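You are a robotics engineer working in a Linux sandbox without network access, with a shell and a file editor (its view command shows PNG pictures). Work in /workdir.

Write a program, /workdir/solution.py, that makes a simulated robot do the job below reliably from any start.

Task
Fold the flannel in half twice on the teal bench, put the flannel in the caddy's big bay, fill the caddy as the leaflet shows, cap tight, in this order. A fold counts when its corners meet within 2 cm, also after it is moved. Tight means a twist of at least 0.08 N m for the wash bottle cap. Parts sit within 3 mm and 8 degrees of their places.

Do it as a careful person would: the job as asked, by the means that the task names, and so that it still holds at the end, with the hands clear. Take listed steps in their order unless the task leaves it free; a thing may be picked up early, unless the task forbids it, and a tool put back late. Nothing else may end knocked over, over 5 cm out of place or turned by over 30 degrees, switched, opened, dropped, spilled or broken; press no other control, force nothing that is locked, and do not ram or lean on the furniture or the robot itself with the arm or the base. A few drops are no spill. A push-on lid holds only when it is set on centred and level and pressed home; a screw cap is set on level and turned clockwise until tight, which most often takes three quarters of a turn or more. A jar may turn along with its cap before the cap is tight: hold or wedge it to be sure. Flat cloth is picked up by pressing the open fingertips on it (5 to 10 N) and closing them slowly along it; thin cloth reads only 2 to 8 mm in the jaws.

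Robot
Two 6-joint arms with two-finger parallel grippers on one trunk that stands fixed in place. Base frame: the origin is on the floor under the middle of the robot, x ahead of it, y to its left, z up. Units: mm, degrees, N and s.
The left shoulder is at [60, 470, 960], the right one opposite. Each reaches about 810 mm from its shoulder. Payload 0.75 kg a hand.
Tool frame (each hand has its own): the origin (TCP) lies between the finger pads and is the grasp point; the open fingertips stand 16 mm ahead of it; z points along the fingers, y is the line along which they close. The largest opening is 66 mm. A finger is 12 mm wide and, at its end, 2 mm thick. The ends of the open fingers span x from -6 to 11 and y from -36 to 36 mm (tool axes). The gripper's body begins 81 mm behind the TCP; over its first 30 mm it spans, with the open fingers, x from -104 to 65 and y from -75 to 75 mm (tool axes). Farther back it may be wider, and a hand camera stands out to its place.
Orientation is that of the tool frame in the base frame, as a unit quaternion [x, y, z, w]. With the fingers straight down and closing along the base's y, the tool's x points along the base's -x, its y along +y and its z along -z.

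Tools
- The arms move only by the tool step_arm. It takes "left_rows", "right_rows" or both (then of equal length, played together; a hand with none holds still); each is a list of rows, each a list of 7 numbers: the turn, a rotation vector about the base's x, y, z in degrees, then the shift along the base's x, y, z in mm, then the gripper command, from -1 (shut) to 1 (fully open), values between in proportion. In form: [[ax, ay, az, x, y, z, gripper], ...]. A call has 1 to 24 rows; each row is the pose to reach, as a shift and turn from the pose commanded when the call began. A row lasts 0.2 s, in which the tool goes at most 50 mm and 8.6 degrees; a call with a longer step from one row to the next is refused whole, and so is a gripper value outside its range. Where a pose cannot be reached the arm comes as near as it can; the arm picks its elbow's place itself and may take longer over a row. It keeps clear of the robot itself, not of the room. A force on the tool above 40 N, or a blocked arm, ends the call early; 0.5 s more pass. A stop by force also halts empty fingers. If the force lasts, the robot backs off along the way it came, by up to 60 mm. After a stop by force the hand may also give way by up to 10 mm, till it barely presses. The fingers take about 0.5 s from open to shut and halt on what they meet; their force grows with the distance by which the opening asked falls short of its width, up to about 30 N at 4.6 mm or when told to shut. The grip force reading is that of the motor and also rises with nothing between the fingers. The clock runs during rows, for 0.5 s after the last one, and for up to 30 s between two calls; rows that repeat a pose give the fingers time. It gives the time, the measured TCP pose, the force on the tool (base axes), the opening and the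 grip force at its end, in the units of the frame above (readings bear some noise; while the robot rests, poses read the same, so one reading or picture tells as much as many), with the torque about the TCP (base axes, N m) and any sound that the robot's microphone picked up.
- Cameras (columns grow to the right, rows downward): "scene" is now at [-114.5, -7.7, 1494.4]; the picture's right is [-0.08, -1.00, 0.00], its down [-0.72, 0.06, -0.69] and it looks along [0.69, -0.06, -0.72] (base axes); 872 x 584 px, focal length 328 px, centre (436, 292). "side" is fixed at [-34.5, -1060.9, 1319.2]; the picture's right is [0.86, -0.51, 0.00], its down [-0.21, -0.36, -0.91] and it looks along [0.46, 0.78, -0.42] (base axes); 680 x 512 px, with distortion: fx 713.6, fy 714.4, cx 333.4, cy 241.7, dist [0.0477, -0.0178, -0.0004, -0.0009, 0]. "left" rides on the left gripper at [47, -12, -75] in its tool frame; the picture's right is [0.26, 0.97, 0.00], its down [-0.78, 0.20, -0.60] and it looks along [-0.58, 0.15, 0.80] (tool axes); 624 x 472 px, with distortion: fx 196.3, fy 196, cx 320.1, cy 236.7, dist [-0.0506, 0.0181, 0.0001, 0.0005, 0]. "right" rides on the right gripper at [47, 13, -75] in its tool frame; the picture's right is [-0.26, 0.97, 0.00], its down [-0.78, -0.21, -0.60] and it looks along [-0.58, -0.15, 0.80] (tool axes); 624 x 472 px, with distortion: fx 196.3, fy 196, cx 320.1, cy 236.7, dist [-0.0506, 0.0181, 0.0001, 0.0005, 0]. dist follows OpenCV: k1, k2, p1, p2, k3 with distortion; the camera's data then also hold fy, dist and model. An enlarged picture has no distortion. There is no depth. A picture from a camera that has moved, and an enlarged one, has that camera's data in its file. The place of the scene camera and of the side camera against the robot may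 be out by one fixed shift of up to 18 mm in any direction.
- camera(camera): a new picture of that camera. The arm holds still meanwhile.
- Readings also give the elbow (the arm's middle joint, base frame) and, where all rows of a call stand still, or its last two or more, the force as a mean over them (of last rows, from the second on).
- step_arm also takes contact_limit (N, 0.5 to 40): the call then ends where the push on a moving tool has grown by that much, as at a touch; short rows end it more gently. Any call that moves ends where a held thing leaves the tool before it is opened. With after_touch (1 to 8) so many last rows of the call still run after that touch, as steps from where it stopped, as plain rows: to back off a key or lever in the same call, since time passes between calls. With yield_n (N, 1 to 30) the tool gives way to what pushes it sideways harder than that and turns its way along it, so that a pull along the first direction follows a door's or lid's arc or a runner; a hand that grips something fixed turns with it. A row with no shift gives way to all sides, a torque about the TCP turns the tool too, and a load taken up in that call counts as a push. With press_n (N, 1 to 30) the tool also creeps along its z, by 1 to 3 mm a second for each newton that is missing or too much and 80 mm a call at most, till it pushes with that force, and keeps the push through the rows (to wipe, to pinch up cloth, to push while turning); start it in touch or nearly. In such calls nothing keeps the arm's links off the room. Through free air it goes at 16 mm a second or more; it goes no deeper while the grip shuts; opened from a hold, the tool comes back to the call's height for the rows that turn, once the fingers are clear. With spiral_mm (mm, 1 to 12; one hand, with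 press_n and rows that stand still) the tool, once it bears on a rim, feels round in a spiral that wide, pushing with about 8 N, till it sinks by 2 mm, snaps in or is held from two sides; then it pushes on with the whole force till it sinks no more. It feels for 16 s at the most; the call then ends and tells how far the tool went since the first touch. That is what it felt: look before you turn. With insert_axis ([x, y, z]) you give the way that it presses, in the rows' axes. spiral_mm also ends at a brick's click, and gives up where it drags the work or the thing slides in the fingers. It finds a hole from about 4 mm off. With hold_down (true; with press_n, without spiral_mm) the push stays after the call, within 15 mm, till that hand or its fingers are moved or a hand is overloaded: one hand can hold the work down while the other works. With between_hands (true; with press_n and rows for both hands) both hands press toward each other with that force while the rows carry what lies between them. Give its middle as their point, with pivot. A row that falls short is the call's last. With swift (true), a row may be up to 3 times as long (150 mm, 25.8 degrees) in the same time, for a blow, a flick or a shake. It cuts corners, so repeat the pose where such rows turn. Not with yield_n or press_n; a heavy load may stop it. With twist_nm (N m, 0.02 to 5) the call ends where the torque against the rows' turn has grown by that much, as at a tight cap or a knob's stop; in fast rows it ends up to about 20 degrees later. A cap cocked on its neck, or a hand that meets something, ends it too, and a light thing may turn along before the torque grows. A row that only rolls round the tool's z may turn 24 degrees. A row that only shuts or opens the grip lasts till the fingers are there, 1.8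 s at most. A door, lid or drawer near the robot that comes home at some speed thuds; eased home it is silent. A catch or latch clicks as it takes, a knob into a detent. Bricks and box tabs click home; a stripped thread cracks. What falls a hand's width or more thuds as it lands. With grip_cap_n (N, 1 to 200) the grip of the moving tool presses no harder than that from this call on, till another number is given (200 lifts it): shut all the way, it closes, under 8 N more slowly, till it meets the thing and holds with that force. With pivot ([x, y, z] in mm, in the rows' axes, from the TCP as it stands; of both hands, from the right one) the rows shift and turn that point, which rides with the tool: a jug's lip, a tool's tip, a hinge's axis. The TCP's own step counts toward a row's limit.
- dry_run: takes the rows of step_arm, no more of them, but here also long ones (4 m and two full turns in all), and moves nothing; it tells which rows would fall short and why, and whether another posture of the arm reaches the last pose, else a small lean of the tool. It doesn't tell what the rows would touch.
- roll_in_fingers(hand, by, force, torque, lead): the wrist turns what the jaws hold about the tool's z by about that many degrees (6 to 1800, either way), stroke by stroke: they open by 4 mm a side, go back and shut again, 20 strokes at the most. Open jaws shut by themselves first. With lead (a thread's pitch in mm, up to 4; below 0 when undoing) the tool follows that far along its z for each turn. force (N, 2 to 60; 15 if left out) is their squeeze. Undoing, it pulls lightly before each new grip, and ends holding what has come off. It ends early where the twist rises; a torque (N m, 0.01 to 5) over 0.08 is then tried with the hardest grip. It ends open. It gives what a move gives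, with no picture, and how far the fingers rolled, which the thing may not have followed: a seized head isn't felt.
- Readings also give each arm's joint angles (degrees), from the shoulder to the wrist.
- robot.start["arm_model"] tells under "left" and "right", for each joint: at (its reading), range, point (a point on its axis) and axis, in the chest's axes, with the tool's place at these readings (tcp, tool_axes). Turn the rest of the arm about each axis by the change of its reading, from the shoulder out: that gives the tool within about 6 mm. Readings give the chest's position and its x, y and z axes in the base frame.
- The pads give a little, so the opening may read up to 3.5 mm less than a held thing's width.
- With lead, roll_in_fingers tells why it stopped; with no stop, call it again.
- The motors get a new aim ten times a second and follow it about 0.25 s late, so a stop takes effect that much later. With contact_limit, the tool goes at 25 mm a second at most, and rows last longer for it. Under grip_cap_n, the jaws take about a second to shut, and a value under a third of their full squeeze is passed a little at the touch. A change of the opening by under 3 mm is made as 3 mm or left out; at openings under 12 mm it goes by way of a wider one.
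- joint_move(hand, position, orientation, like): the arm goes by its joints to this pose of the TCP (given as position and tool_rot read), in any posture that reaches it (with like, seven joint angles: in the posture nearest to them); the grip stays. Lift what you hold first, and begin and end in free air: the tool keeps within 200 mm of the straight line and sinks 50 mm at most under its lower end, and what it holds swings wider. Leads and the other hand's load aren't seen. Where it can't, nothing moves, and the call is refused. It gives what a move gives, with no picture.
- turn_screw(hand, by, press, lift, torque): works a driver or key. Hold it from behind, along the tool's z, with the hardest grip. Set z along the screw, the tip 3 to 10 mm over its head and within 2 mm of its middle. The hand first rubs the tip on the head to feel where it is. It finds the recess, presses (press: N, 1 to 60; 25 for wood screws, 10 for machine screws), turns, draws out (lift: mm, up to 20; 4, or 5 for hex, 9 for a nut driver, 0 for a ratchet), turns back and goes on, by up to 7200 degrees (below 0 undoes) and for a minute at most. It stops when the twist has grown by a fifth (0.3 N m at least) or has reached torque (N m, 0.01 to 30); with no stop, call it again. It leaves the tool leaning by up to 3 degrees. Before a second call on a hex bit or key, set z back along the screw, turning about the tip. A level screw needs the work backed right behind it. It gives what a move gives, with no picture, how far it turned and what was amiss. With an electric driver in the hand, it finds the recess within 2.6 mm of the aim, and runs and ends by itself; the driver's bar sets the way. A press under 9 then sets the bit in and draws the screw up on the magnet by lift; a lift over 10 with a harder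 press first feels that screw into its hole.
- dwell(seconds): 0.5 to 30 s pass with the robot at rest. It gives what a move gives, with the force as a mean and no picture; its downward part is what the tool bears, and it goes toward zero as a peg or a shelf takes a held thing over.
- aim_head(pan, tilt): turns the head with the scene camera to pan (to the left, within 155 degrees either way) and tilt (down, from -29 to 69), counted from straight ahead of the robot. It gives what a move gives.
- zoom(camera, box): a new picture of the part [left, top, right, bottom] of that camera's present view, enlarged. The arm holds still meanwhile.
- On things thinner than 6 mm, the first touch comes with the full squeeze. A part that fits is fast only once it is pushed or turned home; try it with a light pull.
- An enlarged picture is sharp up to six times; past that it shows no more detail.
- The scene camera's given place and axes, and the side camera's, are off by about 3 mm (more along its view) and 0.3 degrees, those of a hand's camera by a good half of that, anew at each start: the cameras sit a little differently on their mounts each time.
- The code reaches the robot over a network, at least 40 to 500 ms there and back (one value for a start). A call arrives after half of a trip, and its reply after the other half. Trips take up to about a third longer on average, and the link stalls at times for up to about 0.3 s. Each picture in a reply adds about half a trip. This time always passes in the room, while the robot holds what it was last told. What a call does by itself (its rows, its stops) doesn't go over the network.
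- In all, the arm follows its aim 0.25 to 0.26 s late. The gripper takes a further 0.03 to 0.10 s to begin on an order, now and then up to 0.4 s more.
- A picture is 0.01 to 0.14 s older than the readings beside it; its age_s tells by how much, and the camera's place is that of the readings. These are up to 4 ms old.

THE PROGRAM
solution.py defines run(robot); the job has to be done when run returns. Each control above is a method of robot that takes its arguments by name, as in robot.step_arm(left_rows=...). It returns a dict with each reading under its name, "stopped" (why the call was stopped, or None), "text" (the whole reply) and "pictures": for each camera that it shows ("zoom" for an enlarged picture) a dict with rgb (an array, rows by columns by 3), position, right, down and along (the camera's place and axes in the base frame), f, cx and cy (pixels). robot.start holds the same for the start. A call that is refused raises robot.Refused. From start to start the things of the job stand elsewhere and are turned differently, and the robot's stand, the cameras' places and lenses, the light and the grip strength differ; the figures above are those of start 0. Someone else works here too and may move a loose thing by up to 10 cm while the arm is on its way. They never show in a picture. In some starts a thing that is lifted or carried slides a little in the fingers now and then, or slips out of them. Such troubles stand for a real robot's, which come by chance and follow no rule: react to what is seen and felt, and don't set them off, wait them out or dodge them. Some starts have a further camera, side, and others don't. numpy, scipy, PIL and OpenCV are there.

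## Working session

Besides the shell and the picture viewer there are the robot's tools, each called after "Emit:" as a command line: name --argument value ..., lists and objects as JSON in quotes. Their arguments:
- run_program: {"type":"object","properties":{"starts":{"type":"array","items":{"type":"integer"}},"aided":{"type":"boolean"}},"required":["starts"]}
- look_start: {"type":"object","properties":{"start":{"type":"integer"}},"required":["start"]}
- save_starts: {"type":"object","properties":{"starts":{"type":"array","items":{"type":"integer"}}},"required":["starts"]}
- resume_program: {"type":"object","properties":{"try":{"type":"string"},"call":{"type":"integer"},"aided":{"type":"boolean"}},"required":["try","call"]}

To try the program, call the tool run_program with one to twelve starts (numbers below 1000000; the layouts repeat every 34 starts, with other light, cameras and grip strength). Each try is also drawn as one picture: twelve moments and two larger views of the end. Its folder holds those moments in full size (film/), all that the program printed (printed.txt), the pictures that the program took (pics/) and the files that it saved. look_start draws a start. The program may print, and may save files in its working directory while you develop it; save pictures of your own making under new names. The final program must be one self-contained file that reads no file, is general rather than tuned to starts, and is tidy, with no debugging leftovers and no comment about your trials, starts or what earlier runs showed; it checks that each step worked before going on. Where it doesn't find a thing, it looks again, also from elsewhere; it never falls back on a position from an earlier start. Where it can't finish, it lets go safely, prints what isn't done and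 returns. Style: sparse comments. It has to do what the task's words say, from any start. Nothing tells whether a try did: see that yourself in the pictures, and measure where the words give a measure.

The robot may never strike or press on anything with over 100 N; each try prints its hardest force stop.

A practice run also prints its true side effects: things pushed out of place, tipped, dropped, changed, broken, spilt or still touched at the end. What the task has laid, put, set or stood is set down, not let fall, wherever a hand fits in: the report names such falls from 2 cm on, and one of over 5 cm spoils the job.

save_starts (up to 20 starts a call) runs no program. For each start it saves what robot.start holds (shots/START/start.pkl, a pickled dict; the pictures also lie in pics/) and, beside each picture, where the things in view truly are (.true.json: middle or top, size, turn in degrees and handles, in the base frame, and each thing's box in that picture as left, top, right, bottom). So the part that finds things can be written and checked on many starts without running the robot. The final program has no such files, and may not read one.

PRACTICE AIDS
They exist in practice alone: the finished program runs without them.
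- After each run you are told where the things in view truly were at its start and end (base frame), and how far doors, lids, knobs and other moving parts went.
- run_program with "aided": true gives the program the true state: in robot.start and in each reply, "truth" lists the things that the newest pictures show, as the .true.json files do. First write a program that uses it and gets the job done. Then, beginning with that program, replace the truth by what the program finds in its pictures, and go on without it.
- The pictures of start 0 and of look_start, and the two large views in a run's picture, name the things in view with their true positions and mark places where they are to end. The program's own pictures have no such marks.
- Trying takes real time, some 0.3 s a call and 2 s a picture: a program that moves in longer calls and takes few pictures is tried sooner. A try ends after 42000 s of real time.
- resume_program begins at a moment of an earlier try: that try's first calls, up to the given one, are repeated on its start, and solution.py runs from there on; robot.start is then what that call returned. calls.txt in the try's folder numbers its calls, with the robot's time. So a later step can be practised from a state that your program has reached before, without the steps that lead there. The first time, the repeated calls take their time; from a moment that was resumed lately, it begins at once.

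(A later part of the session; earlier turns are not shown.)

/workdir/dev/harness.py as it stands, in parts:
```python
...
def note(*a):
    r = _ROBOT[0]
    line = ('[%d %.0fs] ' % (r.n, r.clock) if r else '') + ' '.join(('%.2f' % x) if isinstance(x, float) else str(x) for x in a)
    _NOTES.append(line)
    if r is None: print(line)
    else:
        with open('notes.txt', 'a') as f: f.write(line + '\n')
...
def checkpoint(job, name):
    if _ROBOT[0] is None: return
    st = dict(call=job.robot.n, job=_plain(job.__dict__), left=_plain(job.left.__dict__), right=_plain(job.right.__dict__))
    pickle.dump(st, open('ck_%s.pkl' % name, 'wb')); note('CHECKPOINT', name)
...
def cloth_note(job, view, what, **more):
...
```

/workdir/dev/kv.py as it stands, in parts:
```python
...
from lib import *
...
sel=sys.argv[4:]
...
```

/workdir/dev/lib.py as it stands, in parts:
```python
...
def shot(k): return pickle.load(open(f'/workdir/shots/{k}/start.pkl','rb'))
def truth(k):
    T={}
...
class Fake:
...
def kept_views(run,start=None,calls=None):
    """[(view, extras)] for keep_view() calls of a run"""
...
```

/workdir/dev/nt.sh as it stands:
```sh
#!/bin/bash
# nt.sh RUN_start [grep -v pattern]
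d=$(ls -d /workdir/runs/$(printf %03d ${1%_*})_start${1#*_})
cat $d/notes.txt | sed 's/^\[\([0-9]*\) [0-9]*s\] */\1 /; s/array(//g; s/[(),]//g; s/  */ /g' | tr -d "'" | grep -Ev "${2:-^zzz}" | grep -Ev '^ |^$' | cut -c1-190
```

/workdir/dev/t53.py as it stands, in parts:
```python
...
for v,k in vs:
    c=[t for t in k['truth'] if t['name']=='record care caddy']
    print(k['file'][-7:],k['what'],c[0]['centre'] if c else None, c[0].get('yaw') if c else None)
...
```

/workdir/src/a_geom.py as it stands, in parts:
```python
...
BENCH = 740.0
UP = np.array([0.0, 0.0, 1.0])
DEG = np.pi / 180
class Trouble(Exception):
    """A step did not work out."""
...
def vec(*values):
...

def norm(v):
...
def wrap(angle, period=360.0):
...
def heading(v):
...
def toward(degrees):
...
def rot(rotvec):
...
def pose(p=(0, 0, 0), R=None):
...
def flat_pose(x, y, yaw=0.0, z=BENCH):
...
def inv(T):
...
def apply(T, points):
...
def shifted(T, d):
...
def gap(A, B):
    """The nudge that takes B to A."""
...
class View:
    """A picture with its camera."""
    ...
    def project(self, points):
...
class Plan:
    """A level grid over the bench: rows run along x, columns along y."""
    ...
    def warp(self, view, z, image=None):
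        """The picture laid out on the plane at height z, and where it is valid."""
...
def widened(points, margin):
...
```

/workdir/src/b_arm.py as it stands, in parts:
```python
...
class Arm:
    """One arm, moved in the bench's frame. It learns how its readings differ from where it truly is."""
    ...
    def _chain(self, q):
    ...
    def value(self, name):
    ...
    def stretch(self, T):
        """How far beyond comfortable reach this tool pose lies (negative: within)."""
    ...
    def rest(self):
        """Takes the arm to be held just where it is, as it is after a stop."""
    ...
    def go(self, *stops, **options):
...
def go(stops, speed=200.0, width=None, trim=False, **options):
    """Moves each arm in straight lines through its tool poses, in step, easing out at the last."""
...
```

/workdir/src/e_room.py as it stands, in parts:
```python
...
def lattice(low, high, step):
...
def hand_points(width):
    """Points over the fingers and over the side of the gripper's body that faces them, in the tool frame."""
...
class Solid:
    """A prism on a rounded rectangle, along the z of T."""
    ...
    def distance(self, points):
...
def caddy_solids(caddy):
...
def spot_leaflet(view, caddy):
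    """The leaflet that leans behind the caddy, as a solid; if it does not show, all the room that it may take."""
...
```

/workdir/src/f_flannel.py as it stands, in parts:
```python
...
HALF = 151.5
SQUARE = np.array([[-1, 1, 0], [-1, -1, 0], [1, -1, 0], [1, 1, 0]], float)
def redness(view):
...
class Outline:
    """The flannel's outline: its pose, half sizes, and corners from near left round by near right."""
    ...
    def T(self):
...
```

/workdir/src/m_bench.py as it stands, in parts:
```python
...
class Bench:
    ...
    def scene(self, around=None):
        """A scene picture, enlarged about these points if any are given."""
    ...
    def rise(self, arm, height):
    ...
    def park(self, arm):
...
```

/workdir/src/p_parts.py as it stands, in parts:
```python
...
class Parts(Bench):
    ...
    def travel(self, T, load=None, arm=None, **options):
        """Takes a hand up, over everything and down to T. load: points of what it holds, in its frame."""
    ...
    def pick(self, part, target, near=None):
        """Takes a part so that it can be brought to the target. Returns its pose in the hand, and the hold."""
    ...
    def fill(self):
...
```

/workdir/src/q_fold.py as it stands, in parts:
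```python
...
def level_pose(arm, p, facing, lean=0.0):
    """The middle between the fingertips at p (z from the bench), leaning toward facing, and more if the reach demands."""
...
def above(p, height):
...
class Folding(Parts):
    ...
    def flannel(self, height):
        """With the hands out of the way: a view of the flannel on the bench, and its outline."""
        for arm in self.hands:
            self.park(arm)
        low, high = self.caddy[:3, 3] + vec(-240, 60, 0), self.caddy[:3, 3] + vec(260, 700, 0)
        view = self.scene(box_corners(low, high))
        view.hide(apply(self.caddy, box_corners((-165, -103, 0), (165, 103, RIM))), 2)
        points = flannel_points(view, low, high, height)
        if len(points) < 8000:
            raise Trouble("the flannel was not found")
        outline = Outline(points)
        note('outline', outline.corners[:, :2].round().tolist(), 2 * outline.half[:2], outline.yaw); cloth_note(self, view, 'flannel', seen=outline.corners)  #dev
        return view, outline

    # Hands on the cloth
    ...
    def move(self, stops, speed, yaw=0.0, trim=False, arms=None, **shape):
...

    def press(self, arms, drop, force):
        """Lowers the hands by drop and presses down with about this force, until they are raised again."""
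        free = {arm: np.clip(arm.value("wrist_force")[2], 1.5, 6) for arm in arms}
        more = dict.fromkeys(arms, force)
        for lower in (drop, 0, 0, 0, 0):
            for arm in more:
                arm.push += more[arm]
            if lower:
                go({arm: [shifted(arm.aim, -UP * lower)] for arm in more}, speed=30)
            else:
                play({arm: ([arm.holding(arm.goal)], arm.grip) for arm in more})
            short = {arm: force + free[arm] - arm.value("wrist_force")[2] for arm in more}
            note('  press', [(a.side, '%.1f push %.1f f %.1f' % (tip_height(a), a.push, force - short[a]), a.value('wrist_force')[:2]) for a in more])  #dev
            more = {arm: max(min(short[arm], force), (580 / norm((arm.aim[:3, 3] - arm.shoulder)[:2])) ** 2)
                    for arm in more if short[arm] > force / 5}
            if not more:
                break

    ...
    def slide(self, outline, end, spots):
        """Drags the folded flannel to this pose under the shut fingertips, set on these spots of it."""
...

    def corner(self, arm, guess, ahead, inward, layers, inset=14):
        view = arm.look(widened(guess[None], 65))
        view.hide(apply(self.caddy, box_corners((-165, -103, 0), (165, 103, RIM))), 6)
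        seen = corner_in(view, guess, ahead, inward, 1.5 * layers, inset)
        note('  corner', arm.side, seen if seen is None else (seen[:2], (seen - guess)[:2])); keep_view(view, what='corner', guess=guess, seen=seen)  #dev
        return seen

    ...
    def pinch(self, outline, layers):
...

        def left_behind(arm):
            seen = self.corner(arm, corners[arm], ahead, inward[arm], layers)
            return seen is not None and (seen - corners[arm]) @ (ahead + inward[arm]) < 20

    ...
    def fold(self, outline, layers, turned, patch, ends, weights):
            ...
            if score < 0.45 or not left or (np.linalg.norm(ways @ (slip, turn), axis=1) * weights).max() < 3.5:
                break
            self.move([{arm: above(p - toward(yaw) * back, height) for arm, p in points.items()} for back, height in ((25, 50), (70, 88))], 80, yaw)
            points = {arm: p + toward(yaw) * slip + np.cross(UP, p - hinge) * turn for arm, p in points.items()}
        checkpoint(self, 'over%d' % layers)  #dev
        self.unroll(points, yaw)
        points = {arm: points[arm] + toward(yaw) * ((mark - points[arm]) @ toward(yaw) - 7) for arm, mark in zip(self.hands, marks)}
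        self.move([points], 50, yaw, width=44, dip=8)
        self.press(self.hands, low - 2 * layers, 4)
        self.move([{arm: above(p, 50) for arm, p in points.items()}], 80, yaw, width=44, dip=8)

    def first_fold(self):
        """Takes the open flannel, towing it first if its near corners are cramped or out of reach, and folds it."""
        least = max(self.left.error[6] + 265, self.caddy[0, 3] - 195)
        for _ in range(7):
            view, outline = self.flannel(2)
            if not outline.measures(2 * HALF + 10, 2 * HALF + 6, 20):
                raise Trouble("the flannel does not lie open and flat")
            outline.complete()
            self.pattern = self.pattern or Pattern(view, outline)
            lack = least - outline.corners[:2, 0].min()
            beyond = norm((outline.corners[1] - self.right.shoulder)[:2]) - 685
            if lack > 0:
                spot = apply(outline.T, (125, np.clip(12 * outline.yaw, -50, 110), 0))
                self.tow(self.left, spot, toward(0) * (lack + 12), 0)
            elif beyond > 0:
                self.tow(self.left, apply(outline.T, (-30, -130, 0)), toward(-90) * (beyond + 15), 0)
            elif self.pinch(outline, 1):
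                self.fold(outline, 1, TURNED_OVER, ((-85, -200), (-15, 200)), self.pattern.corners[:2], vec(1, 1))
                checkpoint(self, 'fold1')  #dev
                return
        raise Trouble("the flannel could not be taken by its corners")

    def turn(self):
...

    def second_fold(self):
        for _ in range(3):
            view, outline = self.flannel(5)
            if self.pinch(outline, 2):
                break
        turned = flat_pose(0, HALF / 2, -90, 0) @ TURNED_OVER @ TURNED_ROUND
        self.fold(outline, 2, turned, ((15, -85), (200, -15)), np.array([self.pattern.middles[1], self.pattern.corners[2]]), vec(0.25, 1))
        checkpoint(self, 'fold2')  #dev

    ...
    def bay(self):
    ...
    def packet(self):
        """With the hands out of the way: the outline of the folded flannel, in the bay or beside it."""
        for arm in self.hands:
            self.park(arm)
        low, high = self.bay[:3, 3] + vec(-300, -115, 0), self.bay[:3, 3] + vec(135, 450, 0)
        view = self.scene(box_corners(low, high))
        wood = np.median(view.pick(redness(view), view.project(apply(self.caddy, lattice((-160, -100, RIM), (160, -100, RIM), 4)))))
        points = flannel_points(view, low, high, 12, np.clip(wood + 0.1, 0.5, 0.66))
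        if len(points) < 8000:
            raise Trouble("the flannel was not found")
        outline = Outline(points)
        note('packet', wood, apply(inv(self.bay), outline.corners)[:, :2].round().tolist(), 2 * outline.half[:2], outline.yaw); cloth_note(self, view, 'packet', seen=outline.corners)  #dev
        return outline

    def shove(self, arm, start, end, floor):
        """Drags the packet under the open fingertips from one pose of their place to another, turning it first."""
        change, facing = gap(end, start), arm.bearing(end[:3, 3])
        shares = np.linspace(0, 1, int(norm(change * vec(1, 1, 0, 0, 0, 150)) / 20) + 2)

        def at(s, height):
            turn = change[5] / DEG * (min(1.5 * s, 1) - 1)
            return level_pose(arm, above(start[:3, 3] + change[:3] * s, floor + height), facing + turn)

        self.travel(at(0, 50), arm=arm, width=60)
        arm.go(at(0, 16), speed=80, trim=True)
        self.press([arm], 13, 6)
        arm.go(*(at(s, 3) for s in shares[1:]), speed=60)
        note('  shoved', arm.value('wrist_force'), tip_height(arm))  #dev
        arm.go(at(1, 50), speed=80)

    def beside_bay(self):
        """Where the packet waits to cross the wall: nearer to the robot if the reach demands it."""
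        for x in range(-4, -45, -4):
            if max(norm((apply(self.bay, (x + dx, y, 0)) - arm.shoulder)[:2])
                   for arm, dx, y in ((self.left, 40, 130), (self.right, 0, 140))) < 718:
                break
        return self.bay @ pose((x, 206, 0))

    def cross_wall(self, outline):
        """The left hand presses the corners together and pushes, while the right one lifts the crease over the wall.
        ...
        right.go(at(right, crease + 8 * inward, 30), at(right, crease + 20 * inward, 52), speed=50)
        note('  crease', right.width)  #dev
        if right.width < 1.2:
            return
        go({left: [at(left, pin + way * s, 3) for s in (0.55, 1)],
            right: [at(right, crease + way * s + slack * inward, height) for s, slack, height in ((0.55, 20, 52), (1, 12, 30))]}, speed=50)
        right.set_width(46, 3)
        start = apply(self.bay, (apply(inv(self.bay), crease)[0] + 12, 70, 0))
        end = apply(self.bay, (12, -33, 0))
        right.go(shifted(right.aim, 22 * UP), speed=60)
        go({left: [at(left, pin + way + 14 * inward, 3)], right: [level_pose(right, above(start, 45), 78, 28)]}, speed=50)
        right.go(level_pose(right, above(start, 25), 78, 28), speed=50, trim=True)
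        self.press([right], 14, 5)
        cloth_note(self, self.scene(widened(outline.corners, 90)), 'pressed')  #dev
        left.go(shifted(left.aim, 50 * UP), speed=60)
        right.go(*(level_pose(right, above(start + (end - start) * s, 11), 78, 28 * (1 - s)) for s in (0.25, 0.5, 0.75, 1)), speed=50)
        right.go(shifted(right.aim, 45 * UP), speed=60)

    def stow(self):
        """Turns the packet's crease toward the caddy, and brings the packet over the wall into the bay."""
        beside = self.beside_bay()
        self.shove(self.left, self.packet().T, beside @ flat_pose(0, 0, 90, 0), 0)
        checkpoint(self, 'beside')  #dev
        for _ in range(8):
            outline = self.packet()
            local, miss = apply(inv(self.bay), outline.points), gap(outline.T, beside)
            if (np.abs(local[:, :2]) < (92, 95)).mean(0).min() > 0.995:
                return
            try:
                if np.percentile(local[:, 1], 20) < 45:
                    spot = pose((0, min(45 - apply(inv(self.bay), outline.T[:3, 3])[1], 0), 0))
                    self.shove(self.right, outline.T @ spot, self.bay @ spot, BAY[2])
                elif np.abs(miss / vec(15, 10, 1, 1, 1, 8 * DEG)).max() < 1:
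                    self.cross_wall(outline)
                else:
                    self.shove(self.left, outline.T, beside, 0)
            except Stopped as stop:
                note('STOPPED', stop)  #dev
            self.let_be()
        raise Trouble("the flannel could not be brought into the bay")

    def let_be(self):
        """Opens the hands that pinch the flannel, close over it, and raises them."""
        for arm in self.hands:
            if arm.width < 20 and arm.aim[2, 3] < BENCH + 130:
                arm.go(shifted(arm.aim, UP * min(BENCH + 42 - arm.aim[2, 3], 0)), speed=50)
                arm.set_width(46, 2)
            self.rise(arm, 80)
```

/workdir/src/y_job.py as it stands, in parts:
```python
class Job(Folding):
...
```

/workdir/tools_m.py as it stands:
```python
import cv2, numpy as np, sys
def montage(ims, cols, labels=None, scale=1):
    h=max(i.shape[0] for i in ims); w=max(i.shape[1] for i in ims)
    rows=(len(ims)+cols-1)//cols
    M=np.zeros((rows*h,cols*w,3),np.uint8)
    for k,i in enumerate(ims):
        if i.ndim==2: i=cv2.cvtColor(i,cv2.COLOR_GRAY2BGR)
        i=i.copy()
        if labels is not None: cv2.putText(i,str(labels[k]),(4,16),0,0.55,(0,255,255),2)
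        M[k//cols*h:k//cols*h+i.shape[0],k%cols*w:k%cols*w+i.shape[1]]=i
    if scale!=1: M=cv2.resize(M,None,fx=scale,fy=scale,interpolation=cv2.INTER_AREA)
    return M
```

```bash
cd /workdir && dev/nt.sh 57_6 'sight|settle|survey' | cut -c1-230; cd dev && python3 kv.py 57_6 4 420
```

```text
119 TRUE before [[466 53 2] [478 58 1] [467 56 14] [466 58 1]] top 23.00 AB 5 DC 17 max 17
122 press [right -0.9 push 6.0 f 2.8 [-8.4 -9.2]]
123 press [right -0.9 push 9.2 f 3.5 [-5.9 -6. ]]
124 press [right -1.2 push 11.7 f 3.2 [-8.2 -7.6]]
125 press [right -1.3 push 14.5 f 4.2 [2.3 3. ]]
126 press [right -1.5 push 16.3 f 5.3 [2.2 2. ]]
127 TRUE pressed [[468 55 0] [480 60 1] [471 57 1] [468 60 0]] top 23.00 AB 5 DC 9 max 13
129 TRUE after [-1. 4. 0.] 0 [[467 54 2] [479 59 1] [470 55 6] [468 59 1]] top 23.00 AB 5 DC 11 max 13
132 press [right -0.8 push 6.0 f 2.6 [-8.1 -8.3]]
133 press [right -0.6 push 9.4 f 4.1 [-8. -8.8]]
134 press [right -0.6 push 11.3 f 5.1 [-6.2 -6.9]]
136 TRUE pressed [[469 56 0] [481 61 2] [472 57 1] [469 61 0]] top 23.00 AB 5 DC 10 max 13
138 TRUE after [-1. 4. 0.] 25 [[468 55 2] [480 59 1] [471 55 6] [469 60 1]] top 23.00 AB 5 DC 11 max 13
140 TRUE waited [[468 55 2] [480 59 1] [471 55 6] [469 60 1]] top 23.00 AB 5 DC 11 max 13
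143 press [right 2.3 push 10.0 f 6.7 [-9.3 -9. ]]
144 press [right 2.3 push 13.3 f 7.8 [-8.8 -9.1]]
145 press [right 1.8 push 15.5 f 7.7 [3.1 4.2]]
146 press [right 1.8 push 17.8 f 10.1 [-5. -4.3]]
147 TRUE pressed [[472 58 1] [484 63 1] [475 58 2] [472 64 0]] top 23.00 AB 6 DC 10 max 13
149 TRUE after [-1. 18. 0.] 0 [[471 56 2] [483 61 1] [474 57 10] [471 62 1]] top 23.00 AB 6 DC 13 max 13
152 press [right -1.1 push 10.0 f 6.2 [-10. -9.1]]
153 press [right -1.1 push 13.8 f 7.0 [-1.2 -0.1]]
154 press [right -1.4 push 16.8 f 7.7 [-5.8 -4.3]]
155 press [right -1.4 push 19.1 f 8.1 [-4.8 -3.8]]
156 TRUE pressed [[474 59 1] [486 64 2] [477 59 3] [474 65 1]] top 23.00 AB 6 DC 10 max 13
158 TRUE after [-14. 6. 0.] 0 [[474 58 2] [485 63 1] [476 57 6] [474 64 1]] top 23.00 AB 6 DC 12 max 12
163 packet 0.50333714 [[-219.0 276.0] [-220.0 130.0] [-81.0 133.0] [-70.0 280.0]] [157.05 147.84] -0.49
163 TRUE packet [[474 58 2] [485 63 1] [476 57 6] [474 64 1]] top 23.00 AB 6 DC 12 max 12
163 END wall 271.63 cpu 1.98
11
```

View /workdir/tmp/a.png

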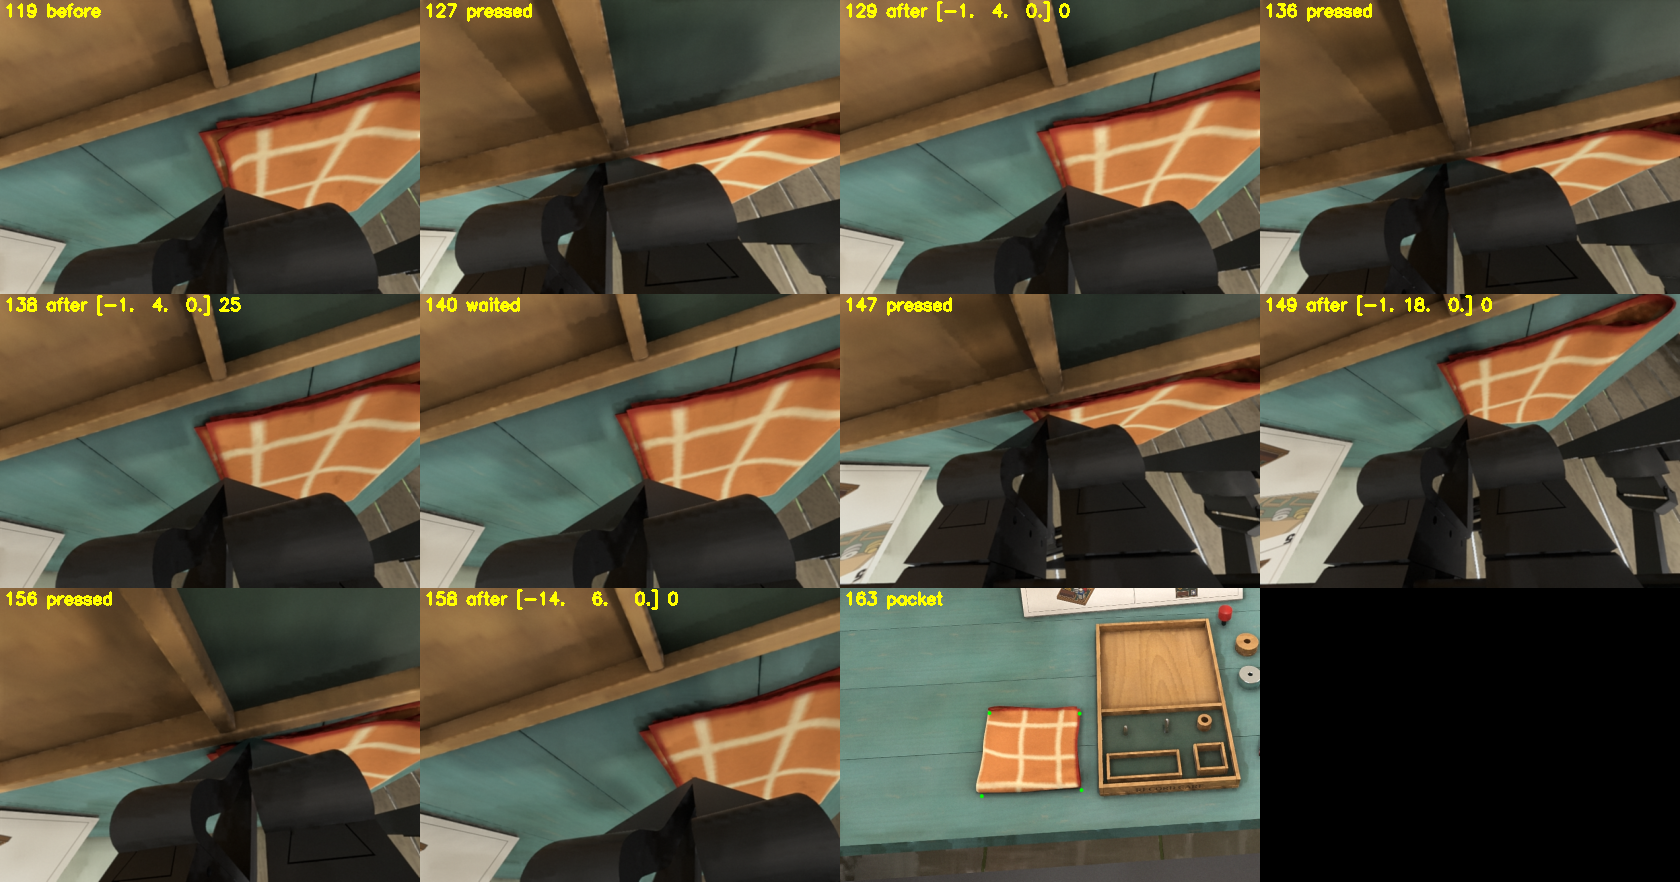

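```bash
cd /workdir
cat dev/lib.py | head -50; cat > dev/hem.py <<'E'
from lib import *
for r,s in ((54,6),(54,22),(54,5),(55,6),(57,6)):
    for v,k in kept_views(r,s,None):
        if k.get('what')!='packet': continue
        c=k['seen']; lo,hi=c.min(0)-30,c.max(0)+30
        f=[t for t in k['truth'] if t['name']=='flannel'][0]
        P=np.array(f['own_corners']).mean(0)
        plan=Plan(lo,hi,1.0); red,valid=plan.warp(v,BENCH+12,redness(v))
        inside=plan.fill((c-c.mean(0))*1.08+c.mean(0))
        med=np.median(red[inside])
        out=[]
        for q in (90,94,97):
            th=np.percentile(red[inside],q); hem=plan.xy[inside&(red>th)]
            d=hem.mean(0)-c.mean(0)[:2]; out.append('%.2f %4.0f %3.0f'%(th,heading(d),norm(d)))
        print(r,s,k['file'][-7:-4],'true dir %4.0f'%heading(P-c.mean(0)),'med %.2f'%med,out)
E
cd dev && python3 hem.py
```

```text
import sys,glob,os,json,pickle,time
sys.path.insert(0,'/workdir')
from tools_m import montage
for _f in sorted(glob.glob('/workdir/src/[a-y]_*.py')): exec(compile(open(_f).read(),_f,'exec'))
np.set_printoptions(linewidth=200,suppress=True,precision=2)
def load_pic(path):
    d=json.load(open(path[:-4]+'.json')); d['rgb']=np.ascontiguousarray(cv2.imread(path)[...,::-1]); return d
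def shot(k): return pickle.load(open(f'/workdir/shots/{k}/start.pkl','rb'))
def truth(k):
    T={}
    for f in glob.glob(f'/workdir/shots/{k}/pics/*.true.json'):
        for th in json.load(open(f))['things']: T[(th['name'],tuple(th.get('centre',th.get('top'))))]=th
    return list(T.values())
def save(im,name='a'): cv2.imwrite(f'/workdir/tmp/{name}.png',im)
def bgr(a): return np.ascontiguousarray(np.clip(a,0,255).astype(np.uint8)[...,::-1])
def dots(view,px,K=2,box=None,im=None,col=(255,255,255)):
    box=np.array(box if box is not None else [0,0,*view.size]).astype(int)
    if im is None: im=cv2.resize(bgr(view.rgb[box[1]:box[3],box[0]:box[2]]),None,fx=K,fy=K,interpolation=cv2.INTER_CUBIC)
    for u in px: cv2.circle(im,tuple(int(a) for a in (u-box[:2]+.5)*K),1,col,-1)
    return im
def note(*a): print(*a)
def load_log(run):
    d=glob.glob(f'/workdir/runs/{run:03d}_*')[0]
    return d,pickle.load(open(d+'/log.pkl','rb'))
def keep_view(*a,**k): pass
def checkpoint(*a): pass
def cloth_note(*a,**k): pass
class Fake:
    pass
def run_dir(run,start=None): return sorted(glob.glob(f'/workdir/runs/{run:03d}_*'+('start%d'%start if start is not None else '')))[0]
def kept_views(run,start=None,calls=None):
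    """[(view, extras)] for keep_view() calls of a run"""
    d=run_dir(run,start); pics={}
    for f in glob.glob(d+'/pics/*.png'):
        j=json.load(open(f[:-4]+'.json')); pics[f]=j
    out=[]
    for f in sorted(glob.glob(d+'/view_*.pkl')):
        if calls is not None and int(f[-7:-4]) not in calls: continue
        k=pickle.load(open(f,'rb')); v=View.__new__(View); v.__dict__.update(k.pop('view')[1])
        if 'jpg' in v.__dict__:
            import zlib
            v.rgb=cv2.imdecode(v.__dict__.pop('jpg'),1); v.hidden=np.unpackbits(np.frombuffer(zlib.decompress(v.hidden),np.uint8))[:v.rgb[...,0].size].reshape(v.rgb.shape[:2])>0
        if 'rgb' not in v.__dict__:
            g=min(pics,key=lambda g:norm(np.array(pics[g]['position'])-v.told[:3,3])+abs(pics[g]['f']-v.f[0])+abs(pics[g]['cx']-.5-v.c[0]))
            v.rgb=np.ascontiguousarray(cv2.imread(g)[...,::-1])
        if 'hidden' not in v.__dict__: v.hidden=np.zeros(v.rgb.shape[:2],bool)
        k['file']=f; out.append((v,k))
    return out
54 6 116 true dir  -44 med 0.69 ['0.75  -28  46', '0.88  -41  49', '1.09  -52  48']
54 6 125 true dir   46 med 0.70 ['0.74   85  36', '0.81   66  49', '0.94   75  54']
54 6 151 true dir   56 med 0.69 ['0.76   82  35', '0.85   72  45', '0.99   83  49']
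54 6 159 true dir   43 med 0.70 ['0.76   59  38', '0.85   53  48', '0.97   56  49']
54 22 153 true dir  -42 med 0.70 ['0.77  -37  46', '0.97  -44  45', '1.10  -66  43']
54 22 163 true dir   44 med 0.70 ['0.75   84  33', '0.82   67  48', '0.96   76  51']
54 22 190 true dir   63 med 0.64 ['0.73 -170  22', '0.76  169   3', '0.81   18  36']
54 22 199 true dir   54 med 0.69 ['0.77   85  20', '0.81   52  44', '0.94   53  49']
54 5 134 true dir  -39 med 0.69 ['0.74  -16  50', '0.85  -29  54', '1.03  -27  54']
54 5 145 true dir  -18 med 0.69 ['0.74    9  44', '0.83   -7  50', '1.00   -4  50']
54 5 155 true dir  -30 med 0.69 ['0.75   -6  44', '0.85  -20  48', '1.01  -19  48']
54 5 166 true dir  -30 med 0.69 ['0.75   -7  44', '0.85  -21  48', '1.01  -20  49']
54 5 175 true dir  -31 med 0.69 ['0.75   -7  44', '0.85  -21  49', '1.01  -21  48']
54 5 185 true dir  -31 med 0.69 ['0.74  -13  45', '0.85  -22  49', '1.01  -22  49']
54 5 196 true dir  -31 med 0.69 ['0.74  -12  44', '0.85  -23  48', '1.01  -22  48']
54 5 207 true dir  -31 med 0.69 ['0.74  -12  45', '0.85  -22  48', '1.01  -22  48']
54 5 217 true dir  -31 med 0.69 ['0.75  -10  44', '0.85  -22  49', '1.01  -23  48']
55 6 122 true dir  -46 med 0.68 ['0.75  -28  43', '0.92  -40  43', '1.09  -65  45']
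57 6 163 true dir  -41 med 0.68 ['0.73  -18  44', '0.85  -27  45', '1.04  -24  40']
```

```bash
cd /workdir && python3 - <<'E'
p='src/q_fold.py'; s=open(p).read()
s=s.replace('''    def press(self, arms, drop, force):
        """Lowers the hands by drop and presses down with about this force, until they are raised again."""
        free = {arm: np.clip(arm.value("wrist_force")[2], 1.5, 6) for arm in arms}
        more = dict.fromkeys(arms, force)
        for lower in (drop, 0, 0, 0, 0):''','''    def press(self, arms, drop, force, tries=5):
        """Lowers the hands by drop and presses down with about this force, until they are raised again."""
        free = {arm: np.clip(arm.value("wrist_force")[2], 1.5, 6) for arm in arms}
        more = dict.fromkeys(arms, force)
        for lower in [drop] + [0] * (tries - 1):''')
s=s.replace('''    def corner(self, arm, guess, ahead, inward, layers, inset=14):''','''    def pat(self, spots, yaw):
        """Presses the corners at these spots flat, first a little way in from their sides."""
        for inset in (13, 4):
            def at(height):
                return {arm: above(p - np.sign(arm.shoulder[1]) * inset * toward(yaw + 90), height) for arm, p in spots.items()}

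            self.move([at(32)], 80, yaw, width=12)
            self.move([at(22)], 60, yaw, True, width=12)
            self.press(spots, 22, 6, 1)
            self.move([at(32)], 80, yaw, width=12)

    def corner(self, arm, guess, ahead, inward, layers, inset=14):''')
s=s.replace('''        self.press(self.hands, low - 2 * layers, 4)
        self.move([{arm: above(p, 50) for arm, p in points.items()}], 80, yaw, width=44, dip=8)
''','''        self.press(self.hands, low - 2 * layers, 4, 2)
        self.move([{arm: above(p, 35) for arm, p in points.items()}], 80, yaw, width=44, dip=8)
        cloth_note(self, self.scene(widened(marks, 30)), 'unrolled')  #dev
        if layers == 2:
            self.rise(self.left, 70)
            self.left.go(shifted(self.left.aim, vec(0, 60, 20)))
        self.pat({arm: mark - 14 * toward(yaw) for arm, mark, weight in zip(self.hands, marks, weights) if weight == 1}, yaw)
''')
s=s.replace('''        """With the hands out of the way: the outline of the folded flannel, in the bay or beside it."""''','''        """With the hands out of the way: the outline of the folded flannel, in the bay or beside it,
        and by how many quarter turns its loose corners, where the red hems meet, come to lie at the far left."""''')
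s=s.replace('''        outline = Outline(points)
        note('packet', wood, apply(inv(self.bay), outline.corners)[:, :2].round().tolist(), 2 * outline.half[:2], outline.yaw); cloth_note(self, view, 'packet', seen=outline.corners)  #dev
        return outline
''','''        outline, red = Outline(points), view.pick(redness(view), view.project(points + 12 * UP))
        hems = apply(inv(outline.T), points[red >= np.percentile(red, 95)]).mean(0)
        note('packet', wood, apply(inv(self.bay), outline.corners)[:, :2].round().tolist(), 2 * outline.half[:2], outline.yaw, heading(hems)); cloth_note(self, view, 'packet', seen=outline.corners)  #dev
        return outline, round(wrap(45 - heading(hems)) / 90)
''')
a=s.index("    def shove(self, arm, start, end, floor):"); b=s.index("    def beside_bay(self):")
s=s[:a]+'''    def draw_in(self, start, end, lean=0.0):
        """Drags the packet within the bay under the right fingertips, which press on it at start."""
        shares = np.linspace(0, 1, int(norm(end - start) / 30) + 2)[1:]
        self.right.go(*(level_pose(self.right, above(start + (end - start) * s, 11), 78, lean * (1 - s)) for s in shares), speed=50)
        self.right.go(shifted(self.right.aim, 45 * UP), speed=60)

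    def centre(self, outline):
        """Draws the packet, which is mostly inside the bay, to its middle."""
        arm, middle = self.right, apply(inv(self.bay), outline.corners.mean(0))
        start = middle + vec(0, min(40 - middle[1], 0), 0)
        start, end = apply(self.bay, [start, start - middle])
        self.travel(level_pose(arm, above(start, 60), 78), width=30)
        arm.go(level_pose(arm, above(start, 25), 78), speed=80, trim=True)
        self.press([arm], 14, 6)
        self.draw_in(start, end)

'''+s[b:]
s=s.replace('''        end = apply(self.bay, (12, -33, 0))
''','')
s=s.replace('''        right.go(*(level_pose(right, above(start + (end - start) * s, 11), 78, 28 * (1 - s)) for s in (0.25, 0.5, 0.75, 1)), speed=50)
        right.go(shifted(right.aim, 45 * UP), speed=60)
''','''        self.draw_in(start, apply(self.bay, (12, -53, 0)), 28)
''')
a=s.index("    def stow(self):"); b=s.index("    def let_be(self):")
s=s[:a]+'''    def stow(self):
        """Turns the packet's crease toward the caddy, and brings the packet over the wall into the bay."""
        beside = self.beside_bay()
        for _ in range(10):
            outline, quarters = self.packet()
            local, miss = apply(inv(self.bay), outline.points), gap(outline.T, beside)
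            if (np.abs(local[:, :2]) < (92, 95)).mean(0).min() > 0.995:
                return
            try:
                if np.percentile(local[:, 1], 20) < 45:
                    self.centre(outline)
                elif quarters:
                    spot = 62 * toward(30 if quarters > 0 else 100)
                    end = flat_pose(outline.T[0, 3], beside[1, 3] + 10, np.copysign(90, quarters))
                    self.slide(outline, end, {self.left: spot, self.right: -spot})
                elif np.abs(miss / vec(15, 10, 1, 1, 1, 8 * DEG)).max() > 1:
                    self.slide(outline, beside, {self.left: vec(30, 50, 0), self.right: vec(-45, -45, 0)})
                else:
                    checkpoint(self, 'beside')  #dev
                    self.cross_wall(outline)
            except Stopped as stop:
                note('STOPPED', stop)  #dev
            self.let_be()
        raise Trouble("the flannel could not be brought into the bay")

'''+s[b:]
open(p,'w').write(s)
E
cat dev/hh.py
```

```text
from lib import *
from scipy.spatial import cKDTree
f=Fake(); f.start=shot(14)
L,R=Arm(f,'left'),Arm(f,'right')
body=np.r_[hand_points(40),lattice((-116,-22,-138),(-62,22,-94),11),lattice((-30,-35,-200),(30,35,-100),15),lattice((-19,-76,-100),(19,76,-73),12)]
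for c in ((385,-70),(435,-20),(435,-70),(435,-120),(435,-170),(485,-70),(485,-120),(485,-170),(535,-170)):
    bay=vec(c[0]+66,c[1],0); pin=bay+vec(34,251,0); edge=bay+vec(-4,144,0); way=vec(0,-111,0)
    fl,fr=L.bearing(pin+way)-8,R.bearing(edge)+8
    out=[]
    for s,sl,h in ((0,0,3),(0,24,55),(1,2,24)):
        A=level_pose(L,above(pin+s*way,3),fl,35); B=level_pose(R,above(edge+s*way+vec(0,sl,0),h),fr,35)
        d=cKDTree(apply(A,body)).query(apply(B,body))[0].min()
        lf=Solid(flat_pose(c[0]+200,0)@pose(R=rot((0,27*DEG,0)))@pose((90,0,0)),90,900,0,310)
        out.append('d%3.0f L%2.0f/%3.0f R%2.0f/%3.0f low %2.0f leaf %2.0f'%(d,180-tilt_of(A),L.stretch(A),180-tilt_of(B),R.stretch(B),apply(A,body[body[:,2]<-60])[:,2].min()-BENCH,lf.distance(apply(A,body)).min()))
    print(c,' | '.join(out))
```

```bash
cd /workdir && cat > dev/dry.py <<'E'
# kinematic dry run of the cloth phase for each layout: least clearances by step
from lib import *
import inspect
from scipy.spatial import cKDTree
def note(*a): pass
REC=[]
def body(w): return np.r_[hand_points(w),lattice((-116,-22,-138),(-62,22,-94),11),lattice((-30,-35,-200),(30,35,-100),15),lattice((-19,-76,-100),(19,76,-73),12)]
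_cmd=Arm.commands
def commands(self,path,trim=False):
    self.path=list(path); return _cmd(self,path,False)
Arm.commands=commands
def play(moves,**o):
    names=[f.function for f in inspect.stack(0)][::-1]
    step='/'.join(n for n in names if n in ('first_fold','turn','second_fold','stow','tow','slide','pinch','fold','pat','cross_wall','draw_in','centre','park','let_be','travel'))
    n=len(next(iter(moves.values()))[0])
    for k in range(n):
        for a in moves:
            if len(getattr(a,'path',[]))==n: a.now=a.path[k]
            a.grip=float(np.broadcast_to(moves[a][1],n)[k])
        REC.append((step,[(a.now,a.width) for a in job.hands]))
    for a in moves: a.q=a.goal; a.read=a._chain(a.q)[0]; a.path=[]
Arm.width=property(lambda a:max(3,33*(a.grip+1)))
Arm.value=lambda a,n: vec(0,0,20) if 'force' in n else np.array(a.reply[f"{a.side}_{n}"],float)
Arm.sync=lambda a:None
def rect(T,a,b):
    return Outline(apply(T,lattice((-a,-b,0),(a,b,0),3)))
class Pat:
    corners=SQUARE*HALF; middles=np.array([[0,HALF,0],[0,-HALF,0]])
    def find(s,view,guess,*a): return guess,1.0
    def patch(s,*a): return s.corners
class Dry(Job):
    def scene(s,*a): return None
    def corner(s,arm,guess,ahead,inward,layers,inset=14):
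        return None if inspect.stack(0)[1].function=='left_behind' else guess
    def parked(s):
        for a in s.hands: s.park(a)
    def flannel(s,h): s.parked(); return None,s.state
    def packet(s): s.parked(); return s.state,s.quarters
    def tow(s,arm,spot,shift,h): Job.tow(s,arm,spot,shift,h); s.state=Outline(s.state.points+shift)
    def slide(s,o,end,spots): Job.slide(s,o,end,spots); s.state=rect(end,*o.half[:2]); s.quarters=0
    def fold(s,o,layers,*a):
        Job.fold(s,o,layers,*a); _,far,edge=s.lane
        s.state=rect(flat_pose(far-75,edge+o.half[1]-3),75,o.half[1]); s.quarters=1
    def cross_wall(s,o): Job.cross_wall(s,o); s.state=rect(s.bay@pose((0,20,0)),75,80)
    def centre(s,o): Job.centre(s,o); s.state=rect(s.bay,75,75)
seen=set()
for k in (map(int,sys.argv[1:]) if sys.argv[1:] else range(34)):
    tr={t['name']:t for t in truth(k)}; c=tr['record care caddy']['centre']; key=(round(c[0]/10),round(c[1]/10))
    if key in seen and not sys.argv[1:]: continue
    seen.add(key)
    f=Fake(); f.start=shot(k); job=Dry(f); job.caddy=flat_pose(c[0],c[1]); job.area=job.caddy[:3,3]; job.pattern=Pat()
    job.leaflet=Solid(flat_pose(c[0]+200,c[1]+40)@pose(R=rot((0,27*DEG,0)))@pose((90,0,0)),90,214,0,310)
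    for a in job.hands: a.rest(); a.now=a.aim
    P=np.array(tr['flannel']['own_corners'],float); o=Outline(P); job.state=rect(o.T,156,154)
    REC.clear(); job.first_fold(); job.turn(); job.second_fold(); job.stow()
    solids=caddy_solids(job.caddy); slab=Solid(flat_pose(-115,0),300,700,-100,95)
    res={}
    for step,hands in REC:
        pts=[apply(T,body(w)) for T,w in hands]; up=[apply(T,body(w)[body(w)[:,2]<-55]) for T,w in hands]
        d=dict(hh=cKDTree(pts[0]).query(pts[1],distance_upper_bound=60)[0].min() if norm(hands[0][0][:3,3]-hands[1][0][:3,3])<260 else 99)
        for s,p,u,(T,w),a in zip('LR',pts,up,hands,job.hands):
            d[s+'caddy']=min(x.distance(p).min() for x in solids) if T[2,3]<BENCH+120 else 99
            d[s+'leaf']=job.leaflet.distance(p).min(); d[s+'slab']=slab.distance(p).min(); d[s+'low']=u[:,2].min()-BENCH; d[s+'reach']=8-a.stretch(T)
        for n,v in d.items(): res.setdefault(step,{})[n]=min(res.get(step,{}).get(n,99),v)
    print(k,c[:2])
    for step,d in res.items():
        bad={n:round(v) for n,v in d.items() if v<(16 if 'low' in n else 7.5 if 'reach' in n else 9)}
        if bad: print('    ',step,bad)
E
cd dev && time python3 dry.py
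```

```text
Traceback (most recent call last):
  File "/workdir/dev/dry.py", line 55, in <module>
    REC.clear(); job.first_fold(); job.turn(); job.second_fold(); job.stow()
                 ~~~~~~~~~~~~~~^^
  File "/workdir/src/q_fold.py", line 254, in first_fold
    view, outline = self.flannel(2)
                    ~~~~~~~~~~~~^^^
  File "/workdir/dev/dry.py", line 37, in flannel
    def flannel(s,h): s.parked(); return None,s.state
                      ~~~~~~~~^^
  File "/workdir/dev/dry.py", line 36, in parked
    for a in s.hands: s.park(a)
                      ~~~~~~^^^
  File "/workdir/src/m_bench.py", line 32, in park
    arm.swing(target)
    ~~~~~~~~~^^^^^^^^
  File "/workdir/src/b_arm.py", line 250, in swing
    self.go(*self.arc(self.aim, T)[1:], speed=speed, **options)
    ~~~~~~~^^^^^^^^^^^^^^^^^^^^^^^^^^^^^^^^^^^^^^^^^^^^^^^^^^^^
  File "/workdir/src/b_arm.py", line 224, in go
    go({self: stops}, **options)
    ~~^^^^^^^^^^^^^^^^^^^^^^^^^^
  File "/workdir/src/b_arm.py", line 311, in go
    play({arm: (arm.commands(path[1:], trim), arm.grip_for(width)) for arm, path in paths.items()}, **options)
    ~~~~^^^^^^^^^^^^^^^^^^^^^^^^^^^^^^^^^^^^^^^^^^^^^^^^^^^^^^^^^^^^^^^^^^^^^^^^^^^^^^^^^^^^^^^^^^^^^^^^^^^^^^
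  File "/workdir/src/b_arm.py", line 288, in play
    reply = arms[0].robot.step_arm(**call, **options)
            ^^^^^^^^^^^^^^^^^^^^^^
AttributeError: 'Fake' object has no attribute 'step_arm'

real	0m0.608s
user	0m0.652s
sys	0m0.073s
```

```bash
cd /workdir/dev && sed -i 's/^Arm.width=property/import lib; lib.play=play; lib.note=note; lib.tip_height=lambda a:0\nArm.width=property/' dry.py && time python3 dry.py
```

```text
0 [435.0, -70.0]
     stow/cross_wall/cross_wall {'hh': 2, 'Rcaddy': -2}
     stow/cross_wall/cross_wall/draw_in {'Rcaddy': 3}
     stow/centre/centre {'Rcaddy': 3}
     stow/centre/centre/draw_in {'Rcaddy': 3}
1 [435.0, -20.0]
     first_fold/fold/fold {'Rcaddy': 9}
     first_fold/fold/fold/pat {'Rcaddy': 5}
     turn/slide/slide {'Rcaddy': 3}
     second_fold/fold/fold/pat {'Rcaddy': 2}
     stow/slide/slide {'Rcaddy': 2}
     stow/cross_wall/cross_wall {'hh': 2, 'Rcaddy': -1}
     stow/cross_wall/cross_wall/draw_in {'Rcaddy': 3}
     stow/centre/centre {'Rcaddy': 3}
     stow/centre/centre/draw_in {'Rcaddy': 3}
2 [435.0, -120.0]
     stow/cross_wall/cross_wall {'hh': 2, 'Rcaddy': -3}
     stow/cross_wall/cross_wall/draw_in {'Rcaddy': 3}
     stow/centre/centre {'Rcaddy': 3}
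     stow/centre/centre/draw_in {'Rcaddy': 3}
3 [485.0, -70.0]
     first_fold/fold/fold/pat {'Rcaddy': 9}
     turn/slide/slide {'Rcaddy': 8}
     second_fold/fold/fold/pat {'Rcaddy': 7}
     stow/slide/slide {'Rcaddy': 6}
     stow/cross_wall/cross_wall {'hh': 3, 'Rcaddy': -3}
     stow/cross_wall/cross_wall/draw_in {'Rcaddy': 3}
     stow/centre/centre {'Rcaddy': 3}
     stow/centre/centre/draw_in {'Rcaddy': 3}
5 [535.0, -170.0]
     stow/cross_wall/cross_wall {'hh': 2, 'Rcaddy': -2}
     stow/cross_wall/cross_wall/draw_in {'Rcaddy': 3}
     stow/centre/centre {'Rcaddy': 3}
     stow/centre/centre/draw_in {'Rcaddy': 3}
7 [385.0, -70.0]
     turn/slide/slide {'Lleaf': 0}
     stow/cross_wall/cross_wall {'hh': 2, 'Rcaddy': -1}
     stow/cross_wall/cross_wall/draw_in {'Rcaddy': 3}
     stow/centre/centre {'Rcaddy': 3}
     stow/centre/centre/draw_in {'Rcaddy': 3}
8 [485.0, -170.0]
     stow/cross_wall/cross_wall {'hh': 1, 'Rcaddy': -2}
     stow/cross_wall/cross_wall/draw_in {'Rcaddy': 3}
     stow/centre/centre {'Rcaddy': 3}
     stow/centre/centre/draw_in {'Rcaddy': 3}
14 [435.0, -170.0]
     stow/cross_wall/cross_wall {'hh': 1, 'Rcaddy': -3}
     stow/cross_wall/cross_wall/draw_in {'Rcaddy': 3}
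     stow/centre/centre {'Rcaddy': 3}
     stow/centre/centre/draw_in {'Rcaddy': 3}
27 [485.0, -120.0]
     stow/cross_wall/cross_wall {'hh': 2, 'Rcaddy': -3}
     stow/cross_wall/cross_wall/draw_in {'Rcaddy': 3}
     stow/centre/centre {'Rcaddy': 3}
     stow/centre/centre/draw_in {'Rcaddy': 3}
real	1m52.582s
user	1m45.435s
sys	0m0.186s
```

```bash
cd /workdir/dev && python3 - <<'E'
s=open('dry.py').read()
s=s.replace("names=[f.function for f in inspect.stack(0)][::-1]","st=inspect.stack(0)[::-1]; st=[f for f in st if 'src/' in f.filename]; names=[f.function for f in st]; line=[f.lineno for f in st if f.filename.endswith('q_fold.py') and f.function not in ('move','press','hover','gather')][-1:]")
s=s.replace("'park','let_be','travel'))","'park','let_be','travel'))+str(line)")
s=s.replace("for step,hands in REC:","for step,hands in REC:\n        if 'park' in step or os.environ.get('ONLY','') not in step: continue")
s=s.replace("job.leaflet=Solid(flat_pose(c[0]+200,c[1]+40)@pose(R=rot((0,27*DEG,0)))@pose((90,0,0)),90,214,0,310)","job.leaflet=Solid(flat_pose(c[0]+205,c[1]+40)@pose(R=rot((0,27*DEG,0)))@pose((90,0,0)),90,214,0,310)")
open('dry.py','w').write(s)
E
ONLY=stow python3 dry.py 0 1 3 5; grep -n "" ../src/q_fold.py | sed -n '/def cross_wall/,/def stow/p'; python3 - <<'E'
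from lib import *
for k in (7,13,24,1,12,15,21,22,26,33):
    s=shot(k); tr={t['name']:t for t in truth(k)}; c=tr['record care caddy']['centre']
    v=View(s['pictures']['scene']); L=spot_leaflet(v,flat_pose(*c[:2]))
    pts=lattice((c[0]+100,c[1]+250,BENCH),(c[0]+400,c[1]+250,BENCH),1); d=L.distance(pts)
    print(k,c[:2],pts[np.argmax(d<3)][0], d.min().round())
E
```

```text
0 [435.0, -70.0]
     stow/cross_wall[347] {'Rcaddy': 6}
     stow/cross_wall[348] {'Rcaddy': -2}
     stow/cross_wall[349] {'Rcaddy': 1}
     stow/cross_wall[360] {'hh': 5}
     stow/cross_wall[361] {'hh': 2}
     stow/cross_wall[362] {'hh': 2, 'Rcaddy': 3}
     stow/cross_wall[364] {'hh': 3, 'Rcaddy': 3}
     stow/cross_wall/draw_in[312] {'Rcaddy': 3}
     stow/centre[322] {'Rcaddy': 3}
     stow/centre/draw_in[312] {'Rcaddy': 3}
1 [435.0, -20.0]
     stow/slide[129] {'Rcaddy': 2}
     stow/cross_wall[347] {'Rcaddy': 7}
     stow/cross_wall[348] {'Rcaddy': -1}
     stow/cross_wall[349] {'Rcaddy': 0}
     stow/cross_wall[360] {'hh': 5}
     stow/cross_wall[361] {'hh': 3}
     stow/cross_wall[362] {'hh': 2, 'Rcaddy': 3}
     stow/cross_wall[364] {'hh': 3, 'Rcaddy': 3}
     stow/cross_wall/draw_in[312] {'Rcaddy': 3}
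     stow/centre[322] {'Rcaddy': 3}
     stow/centre/draw_in[312] {'Rcaddy': 3}
3 [485.0, -70.0]
     stow/slide[129] {'Rcaddy': 6}
     stow/cross_wall[347] {'Rcaddy': 5}
     stow/cross_wall[348] {'Rcaddy': -3}
     stow/cross_wall[349] {'Rcaddy': 0}
     stow/cross_wall[361] {'hh': 6}
     stow/cross_wall[362] {'hh': 3, 'Rcaddy': 4}
     stow/cross_wall[364] {'hh': 3, 'Rcaddy': 4}
     stow/cross_wall/draw_in[312] {'Rcaddy': 3}
     stow/centre[322] {'Rcaddy': 3}
     stow/centre/draw_in[312] {'Rcaddy': 3}
5 [535.0, -170.0]
     stow/cross_wall[347] {'Rcaddy': 5}
     stow/cross_wall[348] {'Rcaddy': -2}
     stow/cross_wall[349] {'Rcaddy': 0}
     stow/cross_wall[362] {'hh': 2, 'Rcaddy': 3}
     stow/cross_wall[364] {'hh': 7, 'Rcaddy': 3}
     stow/cross_wall/draw_in[312] {'Rcaddy': 3}
     stow/centre[322] {'Rcaddy': 3}
     stow/centre/draw_in[312] {'Rcaddy': 3}
333:    def cross_wall(self, outline):
334:        """The left hand presses the corners together and pushes, while the right one lifts the crease over the wall.
335:        Then the right one presses all layers inside the bay and draws the rest in."""
336:        left, right = self.hands
337:        ahead, inward = toward(outline.yaw), toward(outline.yaw + 90)
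338:        pin, crease = outline.corners[3] - 36 * ahead - 26 * inward, outline.corners[1:3].mean(0) + 9 * inward
339:        way = self.bay[:3, 1] * (128 - apply(inv(self.bay), pin)[1])
340:        facings = {left: left.bearing(pin + way) - 10, right: right.bearing(crease) + 5}
341:
342:        def at(arm, p, height):
343:            return level_pose(arm, above(p, height), facings[arm], 38 if arm is left else 35)
344:
345:        self.travel(at(left, pin, 50), arm=left, width=30)
346:        self.travel(at(right, crease, 50), arm=right, width=46)
347:        go({left: [at(left, pin, 16)], right: [at(right, crease, 15)]}, speed=60, trim=True)
348:        self.press(self.hands, 13, 6)
349:        if not self.gather([right]):
350:            return
351:        right.go(at(right, crease + 8 * inward, 30), at(right, crease + 20 * inward, 52), speed=50)
352:        note('  crease', right.width)  #dev
353:        if right.width < 1.2:
354:            return
355:        go({left: [at(left, pin + way * s, 3) for s in (0.55, 1)],
356:            right: [at(right, crease + way * s + slack * inward, height) for s, slack, height in ((0.55, 20, 52), (1, 12, 30))]}, speed=50)
357:        right.set_width(46, 3)
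358:        start = apply(self.bay, (apply(inv(self.bay), crease)[0] + 12, 70, 0))
359:        right.go(shifted(right.aim, 22 * UP), speed=60)
360:        go({left: [at(left, pin + way + 14 * inward, 3)], right: [level_pose(right, above(start, 45), 78, 28)]}, speed=50)
361:        right.go(level_pose(right, above(start, 25), 78, 28), speed=50, trim=True)
362:        self.press([right], 14, 5)
363:        cloth_note(self, self.scene(widened(outline.corners, 90)), 'pressed')  #dev
364:        left.go(shifted(left.aim, 50 * UP), speed=60)
365:        self.draw_in(start, apply(self.bay, (12, -53, 0)), 28)
366:
367:    def stow(self):
7 [385.0, -70.0] 600.0 -61.0
13 [385.0, -70.0] 574.0 -47.0
24 [385.0, -70.0] 646.0 -61.0
1 [435.0, -20.0] 650.0 -47.0
12 [435.0, -20.0] 647.0 -61.0
15 [435.0, -20.0] 656.0 -15.0
21 [435.0, -20.0] 701.0 -44.0
22 [435.0, -20.0] 672.0 -61.0
26 [435.0, -20.0] 695.0 3.0
33 [435.0, -20.0] 682.0 -61.0
```

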